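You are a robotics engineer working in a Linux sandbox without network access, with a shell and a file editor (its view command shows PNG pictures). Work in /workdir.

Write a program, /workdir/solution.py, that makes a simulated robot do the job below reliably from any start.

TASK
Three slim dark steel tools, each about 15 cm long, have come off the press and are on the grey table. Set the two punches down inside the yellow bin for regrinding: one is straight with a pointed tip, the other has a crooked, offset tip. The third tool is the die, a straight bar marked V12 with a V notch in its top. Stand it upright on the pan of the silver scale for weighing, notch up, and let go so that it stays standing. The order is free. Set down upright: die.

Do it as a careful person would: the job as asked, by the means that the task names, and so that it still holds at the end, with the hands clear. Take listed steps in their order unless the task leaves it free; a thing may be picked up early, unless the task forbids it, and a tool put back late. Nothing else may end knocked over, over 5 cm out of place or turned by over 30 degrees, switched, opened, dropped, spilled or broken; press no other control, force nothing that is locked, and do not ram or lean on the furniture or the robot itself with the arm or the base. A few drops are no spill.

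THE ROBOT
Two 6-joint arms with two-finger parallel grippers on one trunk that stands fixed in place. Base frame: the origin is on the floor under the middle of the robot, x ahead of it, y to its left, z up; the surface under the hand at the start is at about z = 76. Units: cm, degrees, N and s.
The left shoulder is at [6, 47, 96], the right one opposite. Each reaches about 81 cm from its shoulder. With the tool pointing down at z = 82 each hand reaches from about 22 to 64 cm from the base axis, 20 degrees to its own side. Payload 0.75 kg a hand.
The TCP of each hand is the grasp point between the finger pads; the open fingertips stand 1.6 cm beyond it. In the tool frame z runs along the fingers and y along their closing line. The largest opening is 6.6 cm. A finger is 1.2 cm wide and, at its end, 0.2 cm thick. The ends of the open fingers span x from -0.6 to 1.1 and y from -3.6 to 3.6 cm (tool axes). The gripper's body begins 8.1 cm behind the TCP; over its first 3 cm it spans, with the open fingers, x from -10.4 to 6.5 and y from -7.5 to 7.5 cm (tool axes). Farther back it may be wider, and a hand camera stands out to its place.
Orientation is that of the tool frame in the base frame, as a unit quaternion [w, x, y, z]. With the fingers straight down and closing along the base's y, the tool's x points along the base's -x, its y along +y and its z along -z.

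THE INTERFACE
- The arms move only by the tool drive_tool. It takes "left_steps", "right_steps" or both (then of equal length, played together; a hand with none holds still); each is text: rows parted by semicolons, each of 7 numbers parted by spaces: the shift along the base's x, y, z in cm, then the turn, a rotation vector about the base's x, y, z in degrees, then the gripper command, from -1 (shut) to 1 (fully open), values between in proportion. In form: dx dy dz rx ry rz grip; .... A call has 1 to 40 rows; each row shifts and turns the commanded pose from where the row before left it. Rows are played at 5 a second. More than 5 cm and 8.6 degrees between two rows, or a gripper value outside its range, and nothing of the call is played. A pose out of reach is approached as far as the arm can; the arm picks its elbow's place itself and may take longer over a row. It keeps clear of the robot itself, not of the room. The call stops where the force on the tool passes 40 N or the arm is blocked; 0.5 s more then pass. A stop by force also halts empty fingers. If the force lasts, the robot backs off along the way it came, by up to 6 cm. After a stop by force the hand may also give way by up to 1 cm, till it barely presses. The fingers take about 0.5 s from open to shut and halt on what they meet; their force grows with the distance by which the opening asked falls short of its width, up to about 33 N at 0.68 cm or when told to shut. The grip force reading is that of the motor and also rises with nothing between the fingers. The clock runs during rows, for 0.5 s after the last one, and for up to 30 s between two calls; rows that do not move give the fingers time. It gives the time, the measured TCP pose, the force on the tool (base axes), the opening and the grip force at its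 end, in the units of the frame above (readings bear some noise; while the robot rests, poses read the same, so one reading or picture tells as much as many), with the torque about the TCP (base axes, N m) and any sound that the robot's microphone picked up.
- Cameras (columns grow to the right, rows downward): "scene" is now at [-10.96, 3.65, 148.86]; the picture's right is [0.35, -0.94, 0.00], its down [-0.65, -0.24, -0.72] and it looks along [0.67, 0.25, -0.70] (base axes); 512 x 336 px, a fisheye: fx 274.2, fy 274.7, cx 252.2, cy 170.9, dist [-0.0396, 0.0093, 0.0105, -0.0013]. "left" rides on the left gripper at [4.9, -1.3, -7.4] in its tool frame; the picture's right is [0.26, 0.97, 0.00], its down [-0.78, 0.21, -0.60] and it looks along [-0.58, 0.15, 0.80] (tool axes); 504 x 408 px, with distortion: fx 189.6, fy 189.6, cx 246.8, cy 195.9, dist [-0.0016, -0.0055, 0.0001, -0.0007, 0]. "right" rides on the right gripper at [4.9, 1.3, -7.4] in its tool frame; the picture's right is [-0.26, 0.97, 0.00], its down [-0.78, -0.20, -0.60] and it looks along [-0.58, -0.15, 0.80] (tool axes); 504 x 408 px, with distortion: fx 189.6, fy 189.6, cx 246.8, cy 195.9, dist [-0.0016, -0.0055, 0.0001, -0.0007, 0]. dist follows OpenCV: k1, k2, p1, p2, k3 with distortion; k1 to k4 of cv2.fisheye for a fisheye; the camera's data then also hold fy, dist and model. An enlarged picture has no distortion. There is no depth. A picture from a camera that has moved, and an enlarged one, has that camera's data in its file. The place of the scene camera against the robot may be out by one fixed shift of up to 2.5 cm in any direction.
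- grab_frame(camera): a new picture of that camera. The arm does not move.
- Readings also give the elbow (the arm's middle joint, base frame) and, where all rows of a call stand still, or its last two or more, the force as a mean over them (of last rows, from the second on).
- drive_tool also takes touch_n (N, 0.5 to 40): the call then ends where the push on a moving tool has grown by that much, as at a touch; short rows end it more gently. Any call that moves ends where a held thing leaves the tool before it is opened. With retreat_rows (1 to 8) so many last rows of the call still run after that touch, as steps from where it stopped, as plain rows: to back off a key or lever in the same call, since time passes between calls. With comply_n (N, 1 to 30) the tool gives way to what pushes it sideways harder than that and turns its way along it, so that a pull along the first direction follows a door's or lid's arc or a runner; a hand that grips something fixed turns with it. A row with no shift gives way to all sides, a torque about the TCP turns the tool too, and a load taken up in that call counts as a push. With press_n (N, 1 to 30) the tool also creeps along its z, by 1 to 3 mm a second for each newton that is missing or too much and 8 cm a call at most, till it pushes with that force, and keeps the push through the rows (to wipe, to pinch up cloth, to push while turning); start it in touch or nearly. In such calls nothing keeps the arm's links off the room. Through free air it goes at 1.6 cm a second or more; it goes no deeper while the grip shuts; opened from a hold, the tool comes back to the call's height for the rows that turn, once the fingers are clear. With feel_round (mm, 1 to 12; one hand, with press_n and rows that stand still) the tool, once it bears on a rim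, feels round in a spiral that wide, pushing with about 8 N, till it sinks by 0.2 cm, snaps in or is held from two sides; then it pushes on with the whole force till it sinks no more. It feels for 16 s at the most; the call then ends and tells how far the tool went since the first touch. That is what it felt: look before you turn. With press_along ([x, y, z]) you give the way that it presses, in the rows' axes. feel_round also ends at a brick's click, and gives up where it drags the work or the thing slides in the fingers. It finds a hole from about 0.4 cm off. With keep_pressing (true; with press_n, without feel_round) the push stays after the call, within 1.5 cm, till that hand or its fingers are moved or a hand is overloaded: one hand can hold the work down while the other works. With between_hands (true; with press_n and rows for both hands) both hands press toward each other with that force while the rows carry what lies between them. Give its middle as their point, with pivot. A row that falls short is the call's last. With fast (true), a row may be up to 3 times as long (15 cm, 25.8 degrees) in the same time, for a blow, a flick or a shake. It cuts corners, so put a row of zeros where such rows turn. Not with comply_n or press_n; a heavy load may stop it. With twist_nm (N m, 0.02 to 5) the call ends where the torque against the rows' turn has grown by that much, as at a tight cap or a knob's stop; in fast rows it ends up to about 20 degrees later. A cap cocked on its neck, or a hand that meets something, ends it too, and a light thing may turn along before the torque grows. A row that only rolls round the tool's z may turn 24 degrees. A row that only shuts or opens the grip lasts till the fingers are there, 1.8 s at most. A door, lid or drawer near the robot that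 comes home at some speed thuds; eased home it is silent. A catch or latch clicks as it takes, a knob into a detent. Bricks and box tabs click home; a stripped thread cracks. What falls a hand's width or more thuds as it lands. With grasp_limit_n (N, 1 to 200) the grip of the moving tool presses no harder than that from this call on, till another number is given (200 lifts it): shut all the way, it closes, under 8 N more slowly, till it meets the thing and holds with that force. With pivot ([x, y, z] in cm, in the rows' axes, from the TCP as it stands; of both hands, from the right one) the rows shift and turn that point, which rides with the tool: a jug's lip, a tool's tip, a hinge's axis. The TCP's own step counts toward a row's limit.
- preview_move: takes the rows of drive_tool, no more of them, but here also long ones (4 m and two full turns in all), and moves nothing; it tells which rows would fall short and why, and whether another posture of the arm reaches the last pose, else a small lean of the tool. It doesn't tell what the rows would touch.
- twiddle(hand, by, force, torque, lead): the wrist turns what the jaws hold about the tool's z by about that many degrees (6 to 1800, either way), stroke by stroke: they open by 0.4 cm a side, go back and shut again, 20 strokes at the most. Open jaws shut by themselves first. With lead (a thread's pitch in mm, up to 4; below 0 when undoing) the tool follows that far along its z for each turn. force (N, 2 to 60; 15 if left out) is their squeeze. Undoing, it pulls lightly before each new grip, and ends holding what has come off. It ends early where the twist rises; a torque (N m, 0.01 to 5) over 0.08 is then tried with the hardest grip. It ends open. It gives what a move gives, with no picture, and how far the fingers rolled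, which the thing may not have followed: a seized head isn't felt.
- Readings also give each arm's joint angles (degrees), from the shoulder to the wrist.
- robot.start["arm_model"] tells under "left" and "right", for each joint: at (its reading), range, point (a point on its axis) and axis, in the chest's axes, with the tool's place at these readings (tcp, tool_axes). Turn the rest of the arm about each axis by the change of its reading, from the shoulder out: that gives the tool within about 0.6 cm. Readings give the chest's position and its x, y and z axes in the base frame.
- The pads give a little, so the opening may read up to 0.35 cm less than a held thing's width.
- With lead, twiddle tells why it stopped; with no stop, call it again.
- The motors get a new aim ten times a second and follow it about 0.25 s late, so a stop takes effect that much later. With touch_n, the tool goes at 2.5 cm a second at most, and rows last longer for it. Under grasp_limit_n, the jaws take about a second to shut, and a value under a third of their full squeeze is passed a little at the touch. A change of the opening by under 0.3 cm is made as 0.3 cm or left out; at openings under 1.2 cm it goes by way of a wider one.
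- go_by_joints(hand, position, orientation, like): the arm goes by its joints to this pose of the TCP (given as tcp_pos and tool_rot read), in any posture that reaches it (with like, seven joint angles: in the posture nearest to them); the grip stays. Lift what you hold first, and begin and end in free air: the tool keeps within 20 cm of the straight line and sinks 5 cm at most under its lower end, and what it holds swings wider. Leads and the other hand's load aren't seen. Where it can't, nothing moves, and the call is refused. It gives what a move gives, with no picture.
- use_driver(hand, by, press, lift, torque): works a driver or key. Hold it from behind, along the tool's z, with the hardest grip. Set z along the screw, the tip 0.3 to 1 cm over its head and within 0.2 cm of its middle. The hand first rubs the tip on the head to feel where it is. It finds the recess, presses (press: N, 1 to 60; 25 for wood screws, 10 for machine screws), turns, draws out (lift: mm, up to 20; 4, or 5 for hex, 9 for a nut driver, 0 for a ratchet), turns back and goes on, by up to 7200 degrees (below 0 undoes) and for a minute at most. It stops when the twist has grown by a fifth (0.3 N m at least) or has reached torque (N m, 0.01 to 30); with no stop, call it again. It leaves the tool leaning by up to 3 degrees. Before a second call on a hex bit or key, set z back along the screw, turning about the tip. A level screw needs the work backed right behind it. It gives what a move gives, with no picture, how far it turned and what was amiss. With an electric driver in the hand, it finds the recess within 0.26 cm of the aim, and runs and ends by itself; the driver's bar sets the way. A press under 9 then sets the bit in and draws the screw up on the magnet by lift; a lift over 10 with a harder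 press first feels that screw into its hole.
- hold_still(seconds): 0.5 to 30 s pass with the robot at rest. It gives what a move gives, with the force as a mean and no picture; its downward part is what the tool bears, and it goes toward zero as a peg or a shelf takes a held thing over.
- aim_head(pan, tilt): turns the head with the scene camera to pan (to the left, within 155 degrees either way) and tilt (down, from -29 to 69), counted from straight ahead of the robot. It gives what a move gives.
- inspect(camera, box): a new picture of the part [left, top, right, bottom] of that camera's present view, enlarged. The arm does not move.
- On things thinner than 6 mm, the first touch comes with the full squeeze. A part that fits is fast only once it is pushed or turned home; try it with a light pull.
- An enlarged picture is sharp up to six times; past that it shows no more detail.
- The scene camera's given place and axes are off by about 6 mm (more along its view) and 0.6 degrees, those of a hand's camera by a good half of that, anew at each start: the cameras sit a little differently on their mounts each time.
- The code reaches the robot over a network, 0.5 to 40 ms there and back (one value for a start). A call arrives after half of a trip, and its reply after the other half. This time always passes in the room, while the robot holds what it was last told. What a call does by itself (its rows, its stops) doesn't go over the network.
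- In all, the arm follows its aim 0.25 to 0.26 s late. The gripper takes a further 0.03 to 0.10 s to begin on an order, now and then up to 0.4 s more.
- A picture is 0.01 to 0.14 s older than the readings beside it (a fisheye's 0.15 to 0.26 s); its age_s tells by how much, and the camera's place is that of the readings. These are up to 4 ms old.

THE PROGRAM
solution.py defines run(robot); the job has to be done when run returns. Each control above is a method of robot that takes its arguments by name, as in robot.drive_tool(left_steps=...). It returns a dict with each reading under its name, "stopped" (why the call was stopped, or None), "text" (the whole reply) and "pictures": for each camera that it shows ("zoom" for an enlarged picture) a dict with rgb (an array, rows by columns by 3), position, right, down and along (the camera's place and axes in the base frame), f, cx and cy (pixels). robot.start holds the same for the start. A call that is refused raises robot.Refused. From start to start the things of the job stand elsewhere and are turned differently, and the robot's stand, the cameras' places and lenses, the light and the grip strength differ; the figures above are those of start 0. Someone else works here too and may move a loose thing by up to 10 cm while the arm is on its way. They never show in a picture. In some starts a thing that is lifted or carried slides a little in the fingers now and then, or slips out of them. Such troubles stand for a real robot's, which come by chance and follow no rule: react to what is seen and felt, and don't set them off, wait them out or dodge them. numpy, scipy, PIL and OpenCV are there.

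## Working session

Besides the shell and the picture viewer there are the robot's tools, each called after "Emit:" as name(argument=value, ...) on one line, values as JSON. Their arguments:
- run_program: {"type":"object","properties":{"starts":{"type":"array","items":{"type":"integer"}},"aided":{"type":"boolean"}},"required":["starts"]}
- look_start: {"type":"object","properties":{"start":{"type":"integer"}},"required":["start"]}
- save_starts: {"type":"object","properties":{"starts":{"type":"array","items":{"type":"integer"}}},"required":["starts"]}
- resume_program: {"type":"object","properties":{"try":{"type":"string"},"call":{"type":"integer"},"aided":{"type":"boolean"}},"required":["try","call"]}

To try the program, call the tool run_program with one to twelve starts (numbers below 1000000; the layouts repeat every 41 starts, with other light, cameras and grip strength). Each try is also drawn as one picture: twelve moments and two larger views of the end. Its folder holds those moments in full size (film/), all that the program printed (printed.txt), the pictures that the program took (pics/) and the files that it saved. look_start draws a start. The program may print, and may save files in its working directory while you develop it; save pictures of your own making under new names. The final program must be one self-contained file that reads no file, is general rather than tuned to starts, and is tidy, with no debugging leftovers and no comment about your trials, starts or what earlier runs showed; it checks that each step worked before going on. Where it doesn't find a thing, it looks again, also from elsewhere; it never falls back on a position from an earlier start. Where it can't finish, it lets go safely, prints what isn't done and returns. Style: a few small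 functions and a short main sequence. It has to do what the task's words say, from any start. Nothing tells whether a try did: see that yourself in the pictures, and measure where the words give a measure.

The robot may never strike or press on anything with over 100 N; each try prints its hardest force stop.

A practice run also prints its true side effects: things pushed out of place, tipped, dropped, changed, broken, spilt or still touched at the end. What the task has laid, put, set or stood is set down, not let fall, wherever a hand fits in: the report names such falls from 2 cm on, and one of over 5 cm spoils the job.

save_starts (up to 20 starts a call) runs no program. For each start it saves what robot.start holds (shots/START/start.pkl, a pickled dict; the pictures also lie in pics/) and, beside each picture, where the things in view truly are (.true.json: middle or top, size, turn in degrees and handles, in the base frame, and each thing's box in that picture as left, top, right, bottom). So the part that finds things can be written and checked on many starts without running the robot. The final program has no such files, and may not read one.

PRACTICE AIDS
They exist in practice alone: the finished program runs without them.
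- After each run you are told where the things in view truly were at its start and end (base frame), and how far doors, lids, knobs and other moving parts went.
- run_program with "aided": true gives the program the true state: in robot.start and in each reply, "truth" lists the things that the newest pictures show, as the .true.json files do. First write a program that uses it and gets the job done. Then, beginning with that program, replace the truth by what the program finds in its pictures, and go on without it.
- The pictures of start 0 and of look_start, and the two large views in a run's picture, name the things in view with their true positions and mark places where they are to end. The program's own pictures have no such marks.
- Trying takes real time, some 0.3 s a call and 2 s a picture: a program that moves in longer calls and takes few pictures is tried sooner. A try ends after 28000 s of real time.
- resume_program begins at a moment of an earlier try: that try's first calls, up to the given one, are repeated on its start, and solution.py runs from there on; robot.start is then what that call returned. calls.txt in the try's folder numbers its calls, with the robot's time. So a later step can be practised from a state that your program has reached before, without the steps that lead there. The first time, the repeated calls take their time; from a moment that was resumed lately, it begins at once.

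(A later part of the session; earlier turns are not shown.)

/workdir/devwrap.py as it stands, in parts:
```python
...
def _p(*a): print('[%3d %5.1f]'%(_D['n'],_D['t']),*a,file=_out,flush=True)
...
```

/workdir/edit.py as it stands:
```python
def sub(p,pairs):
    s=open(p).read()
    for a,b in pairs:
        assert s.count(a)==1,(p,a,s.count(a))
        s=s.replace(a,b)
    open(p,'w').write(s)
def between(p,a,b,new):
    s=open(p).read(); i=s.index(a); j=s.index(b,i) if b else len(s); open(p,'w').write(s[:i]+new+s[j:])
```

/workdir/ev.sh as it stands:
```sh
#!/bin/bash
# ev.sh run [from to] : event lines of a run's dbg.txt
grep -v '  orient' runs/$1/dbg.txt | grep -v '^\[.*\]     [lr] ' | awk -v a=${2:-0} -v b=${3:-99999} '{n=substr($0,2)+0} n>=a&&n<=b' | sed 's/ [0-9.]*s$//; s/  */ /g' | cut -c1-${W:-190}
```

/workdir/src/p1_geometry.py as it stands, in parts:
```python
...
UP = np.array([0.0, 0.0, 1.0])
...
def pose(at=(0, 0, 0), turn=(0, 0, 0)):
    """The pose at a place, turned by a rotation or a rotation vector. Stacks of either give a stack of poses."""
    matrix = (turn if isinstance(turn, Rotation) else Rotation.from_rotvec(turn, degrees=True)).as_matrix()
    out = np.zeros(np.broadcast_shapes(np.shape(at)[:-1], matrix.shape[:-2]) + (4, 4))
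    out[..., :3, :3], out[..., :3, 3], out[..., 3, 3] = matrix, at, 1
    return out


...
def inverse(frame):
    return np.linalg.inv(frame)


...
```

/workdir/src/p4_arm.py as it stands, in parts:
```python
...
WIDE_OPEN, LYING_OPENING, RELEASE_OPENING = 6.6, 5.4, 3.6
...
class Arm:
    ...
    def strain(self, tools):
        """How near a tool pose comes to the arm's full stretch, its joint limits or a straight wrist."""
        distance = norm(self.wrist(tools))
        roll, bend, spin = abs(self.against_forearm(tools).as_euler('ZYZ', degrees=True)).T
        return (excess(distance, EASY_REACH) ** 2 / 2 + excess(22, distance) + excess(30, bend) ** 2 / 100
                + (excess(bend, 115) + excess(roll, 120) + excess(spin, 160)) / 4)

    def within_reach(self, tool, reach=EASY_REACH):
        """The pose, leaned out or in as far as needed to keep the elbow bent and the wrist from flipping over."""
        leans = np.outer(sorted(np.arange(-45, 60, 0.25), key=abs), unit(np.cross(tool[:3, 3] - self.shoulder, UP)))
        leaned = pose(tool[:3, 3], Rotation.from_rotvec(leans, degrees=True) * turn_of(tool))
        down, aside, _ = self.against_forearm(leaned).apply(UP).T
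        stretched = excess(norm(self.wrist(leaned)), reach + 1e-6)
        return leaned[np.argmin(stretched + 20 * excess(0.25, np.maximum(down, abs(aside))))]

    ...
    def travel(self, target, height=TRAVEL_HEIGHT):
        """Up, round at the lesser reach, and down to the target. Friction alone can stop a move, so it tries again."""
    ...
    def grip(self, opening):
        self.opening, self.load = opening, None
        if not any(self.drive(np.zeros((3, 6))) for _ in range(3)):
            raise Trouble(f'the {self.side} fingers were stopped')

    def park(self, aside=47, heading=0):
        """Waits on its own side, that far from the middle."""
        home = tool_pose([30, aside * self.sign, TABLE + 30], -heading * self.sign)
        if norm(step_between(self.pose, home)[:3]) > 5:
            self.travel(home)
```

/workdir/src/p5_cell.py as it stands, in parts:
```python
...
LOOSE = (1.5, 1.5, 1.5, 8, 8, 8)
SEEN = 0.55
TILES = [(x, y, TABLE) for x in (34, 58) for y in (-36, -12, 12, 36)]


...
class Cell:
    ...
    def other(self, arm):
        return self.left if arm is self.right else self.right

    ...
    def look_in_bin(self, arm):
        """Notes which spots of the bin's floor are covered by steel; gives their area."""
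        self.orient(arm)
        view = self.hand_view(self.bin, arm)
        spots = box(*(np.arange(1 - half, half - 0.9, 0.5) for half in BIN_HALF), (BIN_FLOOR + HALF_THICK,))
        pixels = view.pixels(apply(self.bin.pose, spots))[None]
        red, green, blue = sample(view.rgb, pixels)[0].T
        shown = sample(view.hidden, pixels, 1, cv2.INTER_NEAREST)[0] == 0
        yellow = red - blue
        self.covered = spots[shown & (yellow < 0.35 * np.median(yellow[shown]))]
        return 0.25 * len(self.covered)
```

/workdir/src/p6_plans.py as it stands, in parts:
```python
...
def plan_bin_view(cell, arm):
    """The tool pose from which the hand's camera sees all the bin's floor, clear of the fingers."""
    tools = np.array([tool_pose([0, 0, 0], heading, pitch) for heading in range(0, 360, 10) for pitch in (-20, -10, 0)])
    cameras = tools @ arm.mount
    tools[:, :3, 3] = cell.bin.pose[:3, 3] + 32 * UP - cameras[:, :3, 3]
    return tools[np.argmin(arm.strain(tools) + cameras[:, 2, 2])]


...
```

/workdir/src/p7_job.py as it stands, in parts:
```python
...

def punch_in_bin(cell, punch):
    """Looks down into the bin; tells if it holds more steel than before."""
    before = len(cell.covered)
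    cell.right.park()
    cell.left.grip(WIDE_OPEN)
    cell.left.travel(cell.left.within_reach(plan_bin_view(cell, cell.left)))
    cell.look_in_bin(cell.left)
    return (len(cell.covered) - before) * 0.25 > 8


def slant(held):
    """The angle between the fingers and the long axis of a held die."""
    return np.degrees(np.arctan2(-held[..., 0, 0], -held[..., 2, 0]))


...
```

```bash
cd /workdir; cat src/p4_arm.py src/p6_plans.py; cat mk.sh; cat devwrap.py
```

```text
# ---------------------------------------------------------------- the arms

DOWN = pose(turn=[0, 180, 0])
ARM_LENGTH, EASY_REACH, HAND_LENGTH = 60.6, 54.5, 20.0
WIDE_OPEN, LYING_OPENING, RELEASE_OPENING = 6.6, 5.4, 3.6
TRAVEL_HEIGHT = TABLE + 25
FINGER = np.array([(x, y, z) for x, thickness, z in [(-.6, .3, 1.6), (1.1, .3, 1.6), (2.9, 2.2, -3.2), (2.9, 2.2, -4.5),
                                                     (-2.3, 2.4, -5), (2.2, 3, -8.1), (-2.3, 3, -8.1)]
                   for y in (0, thickness)])
PAD = np.array([0.25, 0, 0.7])


class Trouble(Exception):
    """A step did not work; the job goes on with a new look."""


def tool_pose(at, heading, pitch=0.0, roll=0.0):
    """Fingers down with the camera looking toward `heading`, then pointed that way by `pitch` and rolled."""
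    angles = np.stack(np.broadcast_arrays(heading, np.negative(pitch), roll), -1)
    return pose(at, Rotation.from_euler('ZYX', angles, degrees=True)) @ DOWN


def swung(held, angle):
    """A held thing's pose in the tool frame, once it has turned between the pads."""
    return pose(PAD, np.multiply.outer(angle, [0, 1, 0])) @ pose(-PAD) @ held


class Arm:
    """One arm. `pose` is where its tool truly is: the reading, put right by what the cameras last showed."""

    doubt = (0.6, 0.6, 0.6, 2.0, 2.0, 2.0)

    def __init__(self, robot, side):
        self.robot, self.side, self.sign = robot, side, 1 if side == 'left' else -1
        self.shoulder = np.add(robot.start['chest position'], robot.start['arm_model'][side]['point'][1])
        self.reply, self.error, self.bias = robot.start, np.eye(4), np.zeros(3)
        self.opening, self.load, self.taken_at, self.picture = WIDE_OPEN, None, None, None
        self.expected = self.read
        self.mount = inverse(self.read) @ camera_pose(robot.start['pictures'][side])

    @property
    def read(self):
        return pose(self.reply[self.side + '_tcp_pos'],
                    Rotation.from_quat(np.roll(self.reply[self.side + '_tool_rot'], -1)))

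    @property
    def pose(self):
        return self.read @ self.error

    @pose.setter
    def pose(self, frame):
        self.error = inverse(self.read) @ frame

    @property
    def width(self):
        return self.reply[self.side + '_grip_width']

    @property
    def held(self):
        return inverse(self.pose) @ self.load.pose

    def hand_parts(self, width):
        """The hand as convex parts in the tool frame: two fingers, rail, body and the two camera housings."""
        finger = FINGER + (0, width / 2, 0)
        return [finger, finger * (1, -1, 1), box((-2.6, 2.6), (-7.5, 7.5), (-10.6, -8.1)),
                box((-3, 3), (-3, 3), (-23, -10)), box((3.9, 6.3), (0, -2.5 * self.sign), (-9, -6.5)),
                box((-10.4, -5.5), (-2.3, 2.3), (-14, -9.3))]

    def parts(self):
        """Hand and links as convex parts in the base frame."""
        joint = box(*[(-3.5, 3.5)] * 3)
        shoulder, elbow, wrist = self.shoulder, self.reply[self.side + '_elbow'], self.wrist(self.pose) + self.shoulder
        links = [np.vstack([joint + a, joint + b]) for a, b in ((shoulder, elbow), (elbow, wrist))]
        return [apply(self.pose, part) for part in self.hand_parts(self.width)] + links

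    def wrist(self, tools):
        return tools[..., :3, 3] - HAND_LENGTH * tools[..., :3, 2] - self.shoulder

    def against_forearm(self, tools):
        """The tools' turn in the forearm's axes: z along it, x to its underside."""
        wrist = self.wrist(tools)
        steep = np.arccos(unit(wrist)[..., 2]) + np.arccos(np.minimum(norm(wrist) / ARM_LENGTH, 1))
        forearm = Rotation.from_euler('ZY', np.stack([bearing(wrist), np.degrees(steep)], -1), degrees=True)
        return forearm.inv() * turn_of(tools)

    def strain(self, tools):
        """How near a tool pose comes to the arm's full stretch, its joint limits or a straight wrist."""
        distance = norm(self.wrist(tools))
        roll, bend, spin = abs(self.against_forearm(tools).as_euler('ZYZ', degrees=True)).T
        return (excess(distance, EASY_REACH) ** 2 / 2 + excess(22, distance) + excess(30, bend) ** 2 / 100
                + (excess(bend, 115) + excess(roll, 120) + excess(spin, 160)) / 4)

    def within_reach(self, tool, reach=EASY_REACH):
        """The pose, leaned out or in as far as needed to keep the elbow bent and the wrist from flipping over."""
        leans = np.outer(sorted(np.arange(-45, 60, 0.25), key=abs), unit(np.cross(tool[:3, 3] - self.shoulder, UP)))
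        leaned = pose(tool[:3, 3], Rotation.from_rotvec(leans, degrees=True) * turn_of(tool))
        down, aside, _ = self.against_forearm(leaned).apply(UP).T
        stretched = excess(norm(self.wrist(leaned)), reach + 1e-6)
        return leaned[np.argmin(stretched + 20 * excess(0.25, np.maximum(down, abs(aside))))]

    def polar(self, tool):
        """Bearing and distance from the shoulder, height, and the tool's heading off that bearing, pitch and roll."""
        out = tool[:3, 3] - self.shoulder
        heading, dip, roll = turn_of(tool @ DOWN).as_euler('ZYX', degrees=True)
        return np.array([bearing(out), norm(out[:2]), tool[2, 3], (heading - bearing(out) + 180) % 360 - 180, -dip, roll])

    def from_polar(self, azimuth, distance, height, spin, pitch, roll):
        at = apply(pose([*self.shoulder[:2], height], azimuth * UP), [distance, 0, 0])
        return tool_pose(at, azimuth + spin, pitch, roll)

    def drive(self, steps, **options):
        """Plays the steps and tells if they all ran; a held thing rides along."""
        grip = 2 * self.opening / WIDE_OPEN - 1
        held = self.held if self.load else None
        for first in range(0, len(steps), 40):
            rows = ';'.join(' '.join(f'{value:.4f}' for value in (*step, grip)) for step in steps[first:first + 40])
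            try:
                self.reply = self.robot.drive_tool(**{self.side + '_steps': rows}, **options)
            except self.robot.Refused as refusal:
                raise Trouble(f'a move was refused: {refusal}') from refusal
            self.picture, self.bias = None, turn_of(self.error).as_rotvec(degrees=True)
            if self.load:
                self.load.pose = self.pose @ held
                if self.width < HALF_THICK:
                    lost, self.load, lost.pose = self.load, None, None
                    raise Trouble(f'the {lost.name} left the fingers')
            if self.reply['stopped']:
                return False
        return True

    def follow(self, path, speed, **options):
        """Moves through the tool poses at `speed` cm a row. Steps count from the reading, so sag stays made up for."""
        steps = []
        for start, end in zip([self.pose, *path], path):
            step = step_between(start, end)
            count = int(max(norm(step[:3]) / speed, norm(step[3:]) / min(3 * speed, 8))) + 1
            steps += [step / count] * count
        return self.drive(steps, **options)

    def settle(self, target, slack=0.3):
        """Takes up what the soft joints lag behind."""
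        for _ in range(4):
            miss = step_between(self.pose, target)
            near = norm(miss[:3]) < slack and norm(miss[3:]) < 5 * slack
            if near or not self.follow([stepped(self.pose, 0.8 * miss)], 0.5):
                break

    def feel_down(self, height):
        """Lowers the tool to that height or to a touch near it; a stop higher up comes from friction."""
        for touch in (8, 14, 20):
            self.follow([stepped(self.pose, (height - self.pose[2, 3]) * UP)], 0.15, touch_n=touch)
            if self.pose[2, 3] < height + 1.7:
                return
        raise Trouble(f'the {self.side} hand does not get down')

    def sweep(self, stops, speed):
        """Moves through the polar stops, round the shoulder."""
        reach = max(EASY_REACH, norm(self.wrist(self.from_polar(*stops[-1]))))
        path = []
        for start, end in zip([self.polar(self.pose), *stops], stops):
            change = abs(end - start)
            count = int(1.2 * max(norm(change[:3]) / speed, (change[0] + norm(change[3:])) / min(3 * speed, 8))) + 1
            path += [self.within_reach(self.from_polar(*at), reach) for at in np.linspace(start, end, count + 1)[1:]]
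        return self.follow(path, 1.3 * speed)

    def travel(self, target, height=TRAVEL_HEIGHT):
        """Up, round at the lesser reach, and down to the target. Friction alone can stop a move, so it tries again."""
        for speed in np.array([1, 0.5, 0.3]) * (2 if self.load else 3.5):
            start, end = self.polar(self.pose), self.polar(target)
            inner, outer = sorted((start, end), key=lambda stop: stop[1])
            over = [np.r_[stop[:2], max(stop[2], height), stop[3:]] for stop in (start, np.r_[outer[0], inner[1:]], end)]
            near = norm(step_between(self.pose, target)[:2]) < 3 and abs(end - start)[3:].max() < 20
            if self.sweep([end] if near else [*over, end], speed) and norm(step_between(self.pose, target)[:3]) < 6:
                return
        raise Trouble(f'the {self.side} arm was stopped on its way')

    def grip(self, opening):
        self.opening, self.load = opening, None
        if not any(self.drive(np.zeros((3, 6))) for _ in range(3)):
            raise Trouble(f'the {self.side} fingers were stopped')

    def park(self, aside=47, heading=0):
        """Waits on its own side, that far from the middle."""
        home = tool_pose([30, aside * self.sign, TABLE + 30], -heading * self.sign)
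        if norm(step_between(self.pose, home)[:3]) > 5:
            self.travel(home)


# ---------------------------------------------------------------- choosing poses

HOPELESS = 25


def blocks(cell, but=None):
    """What stands on the table, as (frame, x range, y range, top)."""
    (x, y), rim, scale = BIN_HALF, TABLE + BIN_HEIGHT, pose(cell.scale.pose[:3, 3])
    walls = [((-x, x), (y - .4, y), rim), ((-x, x), (-y, .4 - y), rim), ((-x, 1 - x), (-y, y), rim),
             ((x - .4, x), (y - 1.2, y), rim), ((x - .4, x), (-y, 1.2 - y), rim), ((x - .4, x), (-y, y), TABLE + BIN_FRONT)]
    found = [(cell.bin.pose, *wall) for wall in walls]
    control_panel, height_gauge = ((-13, 12), (-50, -15), TABLE + 11), ((-2, 14), (20, 34), TABLE + 20)
    found += [(scale, *control_panel), (scale, *height_gauge)]
    if cell.die is not but and cell.die.stands:
        found += [(pose(cell.die.pose[:3, 3]), (-2.5, 2.5), (-2.5, 2.5), cell.die.pose[2, 3] + 7.5)]
    return found


def clearance(points, obstacles):
    """For each set of points, the least distance to the obstacles."""
    gaps = []
    for frame, xs, ys, top in obstacles:
        x, y, _ = np.moveaxis(apply(inverse(frame), points), -1, 0)
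        outside = np.maximum(xs[0] - x, x - xs[1]), np.maximum(ys[0] - y, y - ys[1]), points[..., 2] - top
        gaps.append(np.sqrt(sum(np.maximum(side, 0) ** 2 for side in outside).min(-1)))
    return np.min(gaps, 0)


def hand_points(arm, width):
    """Points on the hand's skin, about a centimetre apart."""
    points = []
    for part in arm.hand_parts(width):
        for a, b in part[ConvexHull(part).simplices[:, [[0, 1], [1, 2], [2, 0]]].reshape(-1, 2)]:
            points += list(np.linspace(a, b, int(norm(b - a) / 1.2) + 2))
    points = np.array([point for point in points if point[2] > -15])
    return points[np.unique(np.round(points), axis=0, return_index=True)[1]]


def backed_off(tools, thing, distance):
    """The way to a standing thing is along the fingers, to a lying one from above."""
    return tools @ pose([0, 0, -distance]) if thing.stands else pose(distance * UP) @ tools


def grasp_cost(cell, arm, thing, tools, opening):
    """Strain and crowding of each grasp and of the way to it, and how far it is from square to the flanks."""
    squareness = abs(tools[:, :3, 1] @ thing.pose[:3, 1:3]).max(1)
    cost, points = 100 * (1 - squareness), hand_points(arm, opening)
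    for back in (0, 2.5, 5):
        moved = backed_off(tools, thing, back)
        gap = clearance(apply(moved, points), blocks(cell, thing))
        cost = cost + 0.7 * arm.strain(moved) + 4 * excess(1.5, gap) + HOPELESS * (gap < 0.3)
    return cost


def grasps(thing):
    """Grasps across the tool at each hold, from above or aslant, with the fingers off the ground."""
    flanks = [side * axis for axis in thing.pose[:3, 1:3].T if abs(axis[2]) < 0.6 for side in (1, -1)]
    slants = list(product((28, 35, 40, 45), (0,)) if thing.stands else product(range(-36, 46, 9), (0, -12, 12)))
    tools = []
    for spot, across, (pitch, roll) in product(apply(thing.pose, thing.holds), flanks, slants):
        tool = tool_pose(spot, bearing(across) - 90, 0, np.degrees(np.arcsin(across[2])) + roll)
        tool = tool @ pose(turn=[0, -pitch, 0])
        lift = excess(thing.corners[:, 2].min() + 0.1 + 0.02 * abs(roll), apply(tool, FINGER)[:, 2].min())
        tools.append(stepped(tool, lift * UP))
    return np.array(tools)


def plan_standing(arm, held, place):
    """The cost and the tool pose that stand the die at about that place, for a hand that holds it so."""
    shifts = box((-3, -1.5, 0), (-1.5, 0, 1.5), (0,))
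    stands = np.array([stand for shift in shifts for stand in spun(pose(place + shift) @ UPRIGHT, step=10)])
    tools = stands @ inverse(held)
    costs = arm.strain(tools) + 0.1 * norm(stands[:, :2, 3] - place[:2]) + 0.02 * norm(arm.wrist(tools))
    return costs.min(), tools[costs.argmin()]


def plan_bin_view(cell, arm):
    """The tool pose from which the hand's camera sees all the bin's floor, clear of the fingers."""
    tools = np.array([tool_pose([0, 0, 0], heading, pitch) for heading in range(0, 360, 10) for pitch in (-20, -10, 0)])
    cameras = tools @ arm.mount
    tools[:, :3, 3] = cell.bin.pose[:3, 3] + 32 * UP - cameras[:, :3, 3]
    return tools[np.argmin(arm.strain(tools) + cameras[:, 2, 2])]


def plan_laying(cell, arm, punch, held, near=None, freedom=1.0):
    """The cost and the tool pose that lay the punch lowest in the bin, one end on its floor, with the hand clear.

    The third result is the tool pose at which that end first touches; from there on the punch turns in the fingers,
    and the fourth is how it then sits in them.
    """
    hand, walls, random = hand_points(arm, RELEASE_OPENING), blocks(cell), np.random.default_rng(0)
    covered = apply(cell.bin.pose, cell.covered[::6])
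    sinks, long_end = np.sign(held[0, 3]), -np.sign(inverse(held)[0, 3])

    def judge(choices):
        x, y, heading, pitch, roll, eased, gap = choices.T
        tools = tool_pose(np.c_[x, y, 0 * x], heading, pitch, roll)
        laid = tools @ swung(held, sinks * abs(eased))
        corners = apply(laid, punch.shape.corners)
        rise = TABLE + BIN_FLOOR + abs(gap) - corners[..., 2].min(1)
        tools[:, 2, 3] = rise
        low, high = apply(laid, [(7.7 * long_end, 0, 0), (-7.7 * long_end, 0, 0)]).swapaxes(0, 1)
        toppled = low + 15.4 * unit((high - low) * (1, 1, 0))
        across = abs(apply(inverse(cell.bin.pose), np.concatenate([corners, toppled[:, None]], 1))[..., :2])
        cost = laid[:, 2, 3] + rise - TABLE + 2 * abs(gap) + 0.01 * abs(eased) + 0.02 * abs(roll) + arm.strain(tools)
        cost += 5 * excess(across, BIN_HALF - 2).max(1).sum(1) + 8 * excess(1.4, clearance(apply(tools, hand), walls))
        cost += 3 * excess(TABLE + 2.5, rise)
        cost += 0.5 * excess(3, norm(corners[:, :, None, :2] - covered[:, :2]).min((1, 2), initial=3))
        return cost, tools

    spread = np.r_[freedom * np.array([3, 3, 15, 12, 10]), 10, 1]
    if near is None:
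        headings = bearing(cell.bin.pose[:3, 0]) + np.array([0, 180])
        seeds = [np.r_[cell.bin.pose[:2, 3], heading, np.zeros(4)] for heading in headings]
    else:
        azimuth, _, _, spin, pitch, roll = arm.polar(near)
        seeds = [np.r_[near[:2, 3], azimuth + spin, pitch, roll, 0, 0]]
    outcomes = []
    for seed in seeds:
        choices = seed + spread * random.standard_normal((300, 7))
        for shrink in np.geomspace(0.7, 0.05, 12):
            best = choices[np.argsort(judge(choices)[0])[:10]]
            choices = np.r_[best, best.repeat(12, 0) + shrink * spread * random.standard_normal((120, 7))]
        cost, tools = judge(best[:1])
        outcomes.append((cost[0], tools[0], sinks * abs(best[0, 5])))
    cost, tool, eased = min(outcomes, key=lambda outcome: outcome[0])
    laid, hanging = (apply(tool @ swung(held, angle), punch.shape.corners) for angle in (eased, 0))
    return cost, tool, stepped(tool, (laid - hanging)[hanging[:, 2].argmin()]), swung(held, eased)
#!/bin/bash
# mk.sh exp.py : experiment on top of src p1..p3 ; mk.sh dev : whole program with logging ; mk.sh final
cd /workdir
case $1 in
 final) cat src/p*.py > solution.py;;
 dev) cat src/p*.py devwrap.py > solution.py; [ -n "$2" ] && echo "_TEST=$2" >> solution.py;;
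 *) cat src/p[123]*.py exp_common.py $1 devwrap.py > solution.py;;
esac
python3 -c "import ast;ast.parse(open('solution.py').read())"


import pickle as _pickle, time as _time, traceback as _tb, os as _os
_D={'looks':[],'truth':{},'n':0,'k':0,'t':0}
_out=open('dbg.txt','w')
def _p(*a): print('[%3d %5.1f]'%(_D['n'],_D['t']),*a,file=_out,flush=True)
_print=print
_N={'bin':'parts bin','die':'bending die','scale':'parts scale pan'}
# test harness: opens the fingers in the middle of a carry. key = rounded true bin place -> {thing: (phase, row)}
_DROPS={}
def _drop(k):
    plan=_D.get('drop')
    if not plan: return k
    h='left' if 'left_steps' in k else 'right'; rows=[r.split() for r in k[h+'_steps'].split(';')]
    if plan[0]>=len(rows): plan[0]-=len(rows); return k
    n=plan[0]; _D['drop']=None; _p('DROP on purpose')
    rows=rows[:n]+[rows[n][:6]+['1']]+[['0']*6+['1']]*2+[['0']*6+['-1']]*5
    return dict(k,**{h+'_steps':';'.join(' '.join(r) for r in rows[-40:])})
class _Log:
    def __init__(s,robot): s._r=robot; s._L=[('start',{},robot.start)]; s.start=robot.start; s.Refused=robot.Refused
    def __getattr__(s,name):
        f=getattr(s._r,name)
        def call(**k):
            if name=='drive_tool': k=_drop(k)
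            o=f(**k); _D['n']+=1; _D['t']=o.get('time_s',_D['t'])
            for t in o.get('truth') or []: _D['truth'][t['name']]=t
            c=dict(o); c['pictures']={n:dict(p,rgb=cv2.imencode('.png',p['rgb'])[1]) for n,p in (o.get('pictures') or {}).items()}
            s._L.append((name,k,c))
            if name=='drive_tool':
                h='left' if 'left_steps' in k else 'right'; rows=np.array([r.split() for r in k[h+'_steps'].split(';')],float)
                _p('   ',h[0],len(rows),'d',np.round(rows[:,:6].sum(0),1),'at',np.round(o[h+'_tcp_pos'],1),'q',np.round(o[h+'_joint angles'])[[3,4,5,6]],'F',np.round(o[h+'_ft_force']),'w',o[h+'_grip_width'],o[h+'_grip_force'],('STOP '+o['stopped'][:90]) if o['stopped'] else '',[l for l in o['text'].split('\n') if 'sound' in l or 'heard' in l] or '')
            return o
        return call
def _show(sights,tag):
    ims={}
    for view,t in sights:
        if t.pose is None: continue
        key=(round(view.f,2),tuple(np.round(view.mount[:3,2],4)),id(view.carrier))
        if key not in ims:
            im=np.clip(view.rgb[...,::-1]*1.7,0,255).astype(np.uint8); im[view.hidden>0,2]=80; ims[key]=im
        P,N,off,cl=edge_offsets(view,t,4.)
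        for q,o,c in zip(view.pixels(P),off,cl): cv2.circle(ims[key],tuple(np.int32(q*16)),16,(0,255,0) if c>.4 and abs(o)<1.5 else (0,0,255),-1,cv2.LINE_AA,4)
    M=np.zeros((512,512*len(ims),3),np.uint8)
    for i,im in enumerate(ims.values()): M[:im.shape[0],512*i:512*i+im.shape[1]]=im
    if ims: cv2.imwrite('o%03d_%s.jpg'%(_D['n'],tag),M,[1,88])
def _desc(t):
    if t.pose is None: return t.name+' none'
    T=_D['truth'].get(_N.get(t.name,t.name),{}); c=T.get('centre') or T.get('top')
    s='%s at %s az %.0f lean %.1f low %.2f'%(t.name,np.round(t.pose[:3,3],1),bearing(t.pose[:3,1 if t.stands else 0]),np.degrees(np.arccos(min(1,abs(t.pose[2,0])))),t.corners[:,2].min())
    if t.stands: s+=' ax %s'%np.round(np.degrees(t.pose[:2,0]),1)
    return s+' | TRUE %s yaw %s tilt %s low %s'%(c,T.get('yaw'),T.get('tilt'),(T.get('foot_top_z') or [0])[0])
_fit,_best=fit,best_fit
def fit(sights,reach,bodies=None):
    _fit(sights,reach,bodies); _D['sights']=sights
def best_fit(thing,trials,reach,support=None):
    S=_best(thing,trials,reach,support); _D['score']=match(S); _D['trials']=trials; return S
def _wrap(name):
    f=getattr(Cell,name)
    def g(self,*a):
        if name.startswith('look') : _D['looks'].append(dict(name=name,args=[getattr(x,'side',None) or x.name for x in a],first=_D['n']+1,head=self.head.pose,things={t.name:(t.pose,t.doubt) for t in (*self.landmarks,self.die,*self.punches)},arms={x.side:({k:v for k,v in x.reply.items() if k!='pictures'},x.error,x.bias,x.load and x.load.name,x.opening) for x in self.arms}))
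        t0=_time.process_time(); r=f(self,*a)
        if name.startswith('look'): _D['looks'][-1].update(last=_D['n'],truth=dict(_D['truth']))
        pass; arms=[x for x in a if isinstance(x,Arm)]; things=[x for x in a if isinstance(x,Thing)] or [arms[0].load if name=='look_at_load' else self.bin]
        S=_D.get('sights',[]); t=things[0]
        if name=='orient':
            _p('  orient',' '.join('%.2f'%match([s]) for s in S),'head',np.round(step_between(self.head_as_read,self.head.pose),1),*[np.round(step_between(x.read,x.pose),1) for x in arms])
            if len(arms)==2 and not arms[0].load and not arms[1].load: _show(S,name)
            return r
        if name=='search_for':
            _p(name,r,'%.2f'%_D['score'],_desc(t),'%.1fs'%(_time.process_time()-t0)); return r
        if name=='look_in_bin':
            _p(name,r); v=self.hand_view(self.bin,arms[0]); im=np.clip(v.rgb[...,::-1]*1.4,0,255).astype(np.uint8)
            for q in v.pixels(apply(self.bin.pose,self.covered)): cv2.circle(im,tuple(np.int32(q)),0,(0,0,255),-1)
            cv2.imwrite('o%03d_%s.jpg'%(_D['n'],name),im); return r
        _p(name,r if not isinstance(r,float) else '%.2f'%r,'%.2f'%_D['score'],[round(float(match([s])),2) for s in S if s[1] is t and t.pose is not None],_desc(t),*[np.round(step_between(x.read,x.pose),1) for x in arms],'%.1fs'%(_time.process_time()-t0))
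        _show([s for s in S if s[1] is t]+[s for s in S if s[0].carrier is not self.head and s[1] is not t],name)
        return r
    setattr(Cell,name,g)
for _n in ('orient','search_for','look_at','look_at_load','look_in_bin'): _wrap(_n)
def _trace(name):
    f=globals()[name]
    def g(*a,**k):
        _p('>>',name,*[getattr(x,'side',None) or getattr(x,'name','') for x in a])
        if name in ('lay_in_bin','stand_on_pan') and _DROPS.get(a[1].load.name): _D['drop']=[_DROPS[a[1].load.name].pop(0)]
        try: return f(*a,**k)
        except Trouble as e: _p('!! TROUBLE',e); raise
    globals()[name]=g
for _n in ('pick','lay_in_bin','stand_on_pan','carry_to_pan','let_go','put_back','punch_in_bin','die_on_pan','swing_plumb','rake'):
    if _n in globals(): _trace(_n)
_run=run
def run(robot):
    L=_Log(robot)
    np.set_printoptions(precision=2,suppress=True,linewidth=170)
    _r=np.random.default_rng(int(abs(robot.start['left_tcp_pos'][0])*1e4+robot.start['pictures']['scene']['f']*100))
    for _name,(_lo,_hi) in globals().get('_TEST',{}).items(): _DROPS[_name]=[int(_r.integers(_lo,_hi))]
    _p('drops',_DROPS)
    try: _run(L)
    finally: _p('cpu',_time.process_time()); _pickle.dump(L._L,open('log.pkl','wb')); _pickle.dump(_D['looks'],open('looks.pkl','wb'))
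```

View /workdir/runs/017_start37/o331_look_in_bin.jpg

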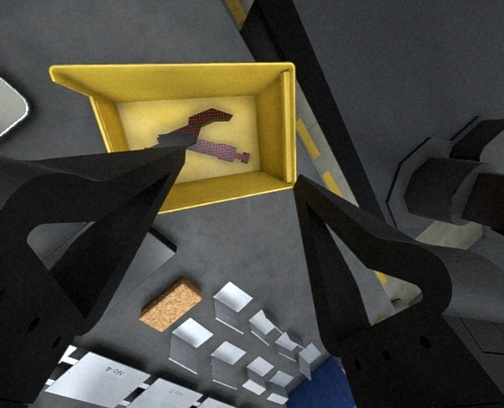

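View /workdir/runs/017_start37/o273_look_in_bin.jpg

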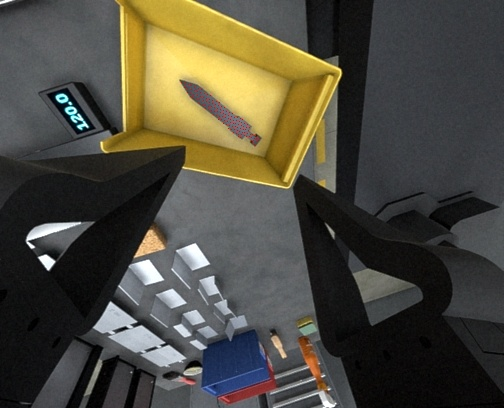

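```bash
cd /workdir; for r in runs/01[4567]*; do echo $r $(grep -o 'look_in_bin [0-9.]*' $r/dbg.txt | cut -d' ' -f2 | tr '\n' ' '); done
```

```text
runs/014_start10 30.25 58.75
runs/014_start11 26.75 38.5
runs/014_start13 0.0 31.5 58.0
runs/014_start15 32.5 55.25
runs/014_start20 24.0 52.25
runs/014_start3 31.25 56.0
runs/014_start6 28.0 60.5
runs/014_start8 27.0 53.5
runs/015_start23 0.0 32.25 32.25 32.0 32.25 30.75 31.5 32.0 31.75 31.5
runs/015_start24 0.0 31.75 31.75 32.0 31.5 59.75
runs/015_start25 0.25 29.5 52.0
runs/015_start26 0.0 0.0 0.0 28.5
runs/016_start1 29.75 29.75 53.0
runs/016_start12 26.25 44.75
runs/016_start16 28.75 60.0
runs/016_start18 27.75 27.25 55.5
runs/016_start19 0.0 31.75 52.25
runs/016_start21 29.5 47.5
runs/016_start22 0.0 0.0 0.0 28.25
runs/016_start27 29.0 37.75
runs/016_start29 20.75 52.25
runs/016_start31 0.5 31.75 62.5
runs/016_start4 32.25 62.75
runs/016_start7 22.5 62.75
runs/017_start22 0.0 34.75 34.5 63.0
runs/017_start32 0.0 30.5 31.0 42.75
runs/017_start33 0.0 31.25 30.75 63.25
runs/017_start34 0.0 29.5 29.25 40.25
runs/017_start35 0.0 32.5 32.0 54.75
runs/017_start36 0.0 0.0 22.25 22.5 48.0
runs/017_start37 0.0 0.0 32.25 32.5 35.25
runs/017_start38 0.0 29.5 32.75 33.0 56.75
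```

```bash
cd /workdir; cp -r src /tmp/src_017; python3 - <<'E'
from edit import *
between('src/p6_plans.py','def plan_bin_view','def plan_laying','''def plan_bin_view(cell, arm):
    """The tool pose from which the hand's camera has the bin's floor across its picture, above the fingers."""
    yaws = np.arange(0, 360, 10)
    tools = cell.bin.pose @ pose(35 * UP, np.outer(yaws, UP)) @ pose(turn=[150, 0, 0]) @ inverse(arm.mount)
    return tools[np.argmin(arm.strain(tools) + 6 * abs(np.sin(np.radians(yaws))))]


''')
sub('src/p5_cell.py',[("""covered by steel; gives their area.""","""covered by steel; gives the share of the floor that it saw."""),("        return 0.25 * len(self.covered)","        return shown.mean()")])
between('src/p7_job.py','def punch_in_bin','def slant','''def punch_in_bin(cell, punch):
    """Looks down into the bin, again if its floor is not all in view; tells if it holds more steel than before."""
    before, arm = len(cell.covered), cell.left
    cell.other(arm).park()
    arm.grip(WIDE_OPEN)
    for _ in range(3):
        arm.travel(arm.within_reach(plan_bin_view(cell, arm)))
        if cell.look_in_bin(arm) > 0.97:
            break
    return (len(cell.covered) - before) * SPOT ** 2 > 6


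''')
sub('src/p5_cell.py',[("SEEN = 0.55\n","SEEN = 0.55\nSPOT = 0.5\n"),("half - 0.9, 0.5) for","half - 0.9, SPOT) for")])
sub('devwrap.py',[("_p(name,r); v=","_p(name,len(self.covered)/4,'shown %.2f'%r); v=")])
E
grep -n "plan_bin_view" -A6 src/p6_plans.py | head -12; cat edit.py; cat dev.py | head -60; grep -c "no hand can get" runs/*/printed.txt | grep -v ':0'; W=150 ./ev.sh 015_start23 | grep -v look_at | tail -22
```

```text
79:def plan_bin_view(cell, arm):
80-    """The tool pose from which the hand's camera has the bin's floor across its picture, above the fingers."""
81-    yaws = np.arange(0, 360, 10)
82-    tools = cell.bin.pose @ pose(35 * UP, np.outer(yaws, UP)) @ pose(turn=[150, 0, 0]) @ inverse(arm.mount)
83-    return tools[np.argmin(arm.strain(tools) + 6 * abs(np.sin(np.radians(yaws))))]
84-
85-
def sub(p,pairs):
    s=open(p).read()
    for a,b in pairs:
        assert s.count(a)==1,(p,a,s.count(a))
        s=s.replace(a,b)
    open(p,'w').write(s)
def between(p,a,b,new):
    s=open(p).read(); i=s.index(a); j=s.index(b,i) if b else len(s); open(p,'w').write(s[:i]+new+s[j:])
import glob,pickle,json,time
for _f in sorted(glob.glob('/workdir/src/p*.py')): exec(compile(open(_f).read(),_f,'exec'))
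from mont import mont
np.set_printoptions(precision=2,suppress=True,linewidth=170)
def load(run): return pickle.load(open(glob.glob(f'/workdir/runs/{run}/log.pkl' if '_' in str(run) else f'/workdir/runs/{run}*/log.pkl')[0],'rb'))
def read_pose(o,h):
    q=o[h+'_tool_rot']; return pose(o[h+'_tcp_pos'],Rotation.from_quat([*q[1:],q[0]]))
def undist(p):
    if p.get('dist') is None: return p
    K=np.array([[p['f'],0,p['cx']],[0,p['fy'],p['cy']],[0,0,1]])
    return dict(p,rgb=cv2.undistort(p['rgb'],K,np.array(p['dist'],float)))
def show(view,things,gain=1.6,s=1):
    im=np.clip(view.rgb[...,::-1]*gain,0,255).astype(np.uint8); im[view.hidden>0,2]=90
    im=cv2.resize(im,None,fx=s,fy=s,interpolation=cv2.INTER_CUBIC)
    for t in things:
        P,N,off,cl=edge_offsets(view,t,4.)
        for q,o,c in zip((view.pixels(P)+.5)*s-.5,off,cl):
            cv2.circle(im,tuple(np.int32(q*16)),14,(0,255,0) if c>.4 and abs(o)<1.5 else (0,0,255),-1,cv2.LINE_AA,4)
    return im
def true_pose(t):
    n=t['name']; c=t.get('centre')
    if n=='straight punch': return STRAIGHT,pose([*c[:2],76.75],[0,0,90])
    if n=='offset punch': return OFFSET,pose([*c[:2],76.75],[0,0,-90])
    if n=='bending die': return DIE,pose(c,[0,0,t['yaw']])@pose(turn=[0,-90,0])
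    if n=='parts bin': return BIN,pose([*c[:2],76],[0,0,t['yaw']-90])
    if n=='parts scale pan': return SCALE,pose([t['top'][0]-1.8,t['top'][1],76])
runs/015_start26/printed.txt:7
[1128 908.5] >> pick right offset punch 
[1134 926.0] !! TROUBLE the offset punch is not where it was
[1134 926.0] >> punch_in_bin offset punch
[1141 938.8] look_in_bin 31.5
[1157 951.1] search_for True 0.68 offset punch at [ 31.5 -15. 76.7] az -90 lean 90.0 low 76.00 | TRUE [31.5, -14.0, 76.7] yaw -171.0 tilt 90 low 76.0
[1157 951.1] >> pick right offset punch 
[1163 970.9] !! TROUBLE the offset punch is not where it was
[1163 970.9] >> punch_in_bin offset punch
[1170 984.1] look_in_bin 32.0
[1186 996.3] search_for True 0.67 offset punch at [ 31.5 -15. 76.7] az -90 lean 90.0 low 76.00 | TRUE [31.5, -14.0, 76.7] yaw -171.0 tilt 90 low 76.0
[1186 996.3] >> pick right offset punch 
[1192 1017.0] !! TROUBLE the offset punch is not where it was
[1192 1017.0] >> punch_in_bin offset punch
[1199 1030.5] look_in_bin 31.75
[1215 1042.7] search_for True 0.66 offset punch at [ 31.6 -15. 76.7] az -90 lean 90.0 low 76.00 | TRUE [31.5, -14.0, 76.7] yaw -171.0 tilt 90 low 76.0
[1215 1042.7] >> pick right offset punch 
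[1221 1061.7] !! TROUBLE the offset punch is not where it was
[1221 1061.7] >> punch_in_bin offset punch
[1228 1074.8] look_in_bin 31.5
[1228 1074.8] >> die_on_pan die
[1236 1087.0] search_for False 0.39 die none
[1236 1087.0] cpu 390.37245538
```

```bash
cd /workdir; W=170 ./ev.sh 015_start26 | grep -v look_at_load | sed -n 1,45p
```

```text
[ 0 0.0] drops {'die': [3], 'straight punch': [33]}
[ 13 18.4] search_for True 0.77 bin at [32.6 13.1 76. ] az -86 lean 90.0 low 76.00 | TRUE [31.4, 12.5, 82.2] yaw 4.0 tilt 0 low 76.0
[ 14 18.4] search_for True 0.86 scale at [ 65. -10. 76.] az -0 lean 90.0 low 77.30 | TRUE [64.8, -10.0, 77.8] yaw -90.0 tilt None low 0
[ 27 18.4] search_for True 0.78 die at [45.6 -8. 83.5] az -28 lean 0.0 low 76.00 ax [-0. -0.] | TRUE [44.8, -7.7, 83.5] yaw 60.0 tilt 0 low 76.0
[ 29 18.4] search_for False 0.53 straight punch none
[ 31 18.4] search_for True 0.75 offset punch at [31.4 -9.4 76.8] az -90 lean 90.0 low 76.00 | TRUE [31.5, -9.0, 76.7] yaw -171.0 tilt 90 low 76.0
[ 31 18.4] >> pick right die 
[ 39 49.5] look_at True 0.82 [0.82] die at [45.1 -8. 83.5] az -31 lean 0.0 low 76.00 ax [-0. -0.] | TRUE [44.8, -7.7, 83.5] yaw 60.0 tilt 0 low 76.0 [-0.3 -0.1 0.4 1.8 1.
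[ 45 53.0] look_at True 0.76 [0.76] die at [45.1 -7.8 83.5] az -35 lean 0.0 low 76.00 ax [0. 0.] | TRUE [44.8, -7.7, 83.5] yaw 60.0 tilt 0 low 76.0 [-0.1 -0.1 -0.3 1.6 -0
[ 49 61.2] >> stand_on_pan right
[ 49 61.2] >> carry_to_pan right left
[ 49 61.2] DROP on purpose
[ 81 98.8] >> let_go right 
[ 83 103.2] >> die_on_pan die
[ 89 115.3] search_for True 0.77 die at [ 64.5 -13.5 85.3] az -142 lean 0.0 low 77.79 ax [-0. 0.] | TRUE [64.1, -13.4, 85.3] yaw 130.0 tilt 0 low 77.8
[ 89 115.3] >> punch_in_bin straight punch
[ 94 127.1] look_in_bin 0.0
[107 136.9] search_for False 0.53 straight punch none
[111 145.4] search_for False 0.28 straight punch none
[115 150.7] search_for False 0.35 straight punch none
[120 164.3] search_for False 0.28 straight punch none
[124 169.4] search_for True 0.64 straight punch at [36.2 35.5 76.7] az 90 lean 90.0 low 76.00 | TRUE [36.0, 36.0, 76.7] yaw -90.0 tilt 90 low 76.0
[125 174.4] >> pick left straight punch 
[131 181.0] look_at True 0.69 [0.69, 0.8] straight punch at [36.6 35.4 76.8] az 90 lean 90.0 low 76.00 | TRUE [36.0, 36.0, 76.7] yaw -90.0 tilt 90 low 76.0 [-0.1 0. -0.2 
[136 184.2] look_at True 0.65 [0.65, 0.81] straight punch at [36.7 35.4 76.8] az 90 lean 90.0 low 76.00 | TRUE [36.0, 36.0, 76.7] yaw -90.0 tilt 90 low 76.0 [-0.1 -0. -0.
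[140 193.9] >> lay_in_bin left
[140 193.9] DROP on purpose
[141 203.4] !! TROUBLE the straight punch left the fingers
[141 203.4] >> punch_in_bin straight punch
[146 211.5] look_in_bin 0.0
[160 221.4] search_for False 0.46 straight punch none
[164 229.2] search_for False 0.23 straight punch none
[168 234.4] search_for False 0.35 straight punch none
[173 247.5] search_for False 0.33 straight punch none
[177 252.3] search_for False 0.30 straight punch none
[182 260.6] search_for False 0.36 straight punch none
[186 265.3] search_for True 0.58 straight punch at [ 72. -10.4 76.8] az 26 lean 90.0 low 76.00 | TRUE [24.4, 22.3, 89.2] yaw -17.0 tilt 90 low 88.5
[187 271.7] >> punch_in_bin straight punch
[193 283.2] look_in_bin 0.0
[193 283.2] >> pick right offset punch 
[202 307.8] look_at True 0.57 [0.57, 0.78] offset punch at [31.7 -9. 76.7] az -90 lean 90.0 low 76.00 | TRUE [31.5, -9.0, 76.7] yaw -171.0 tilt 90 low 76.0 [-0.3 -0. 0.4 
[207 311.1] look_at True 0.68 [0.68, 0.73] offset punch at [31.8 -9. 76.7] az -90 lean 90.0 low 76.00 | TRUE [31.5, -9.0, 76.7] yaw -171.0 tilt 90 low 76.0 [-0. -0. 0.5 1
[213 322.8] >> lay_in_bin right
[230 341.3] >> let_go right 
[233 347.2] >> punch_in_bin offset punch
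```

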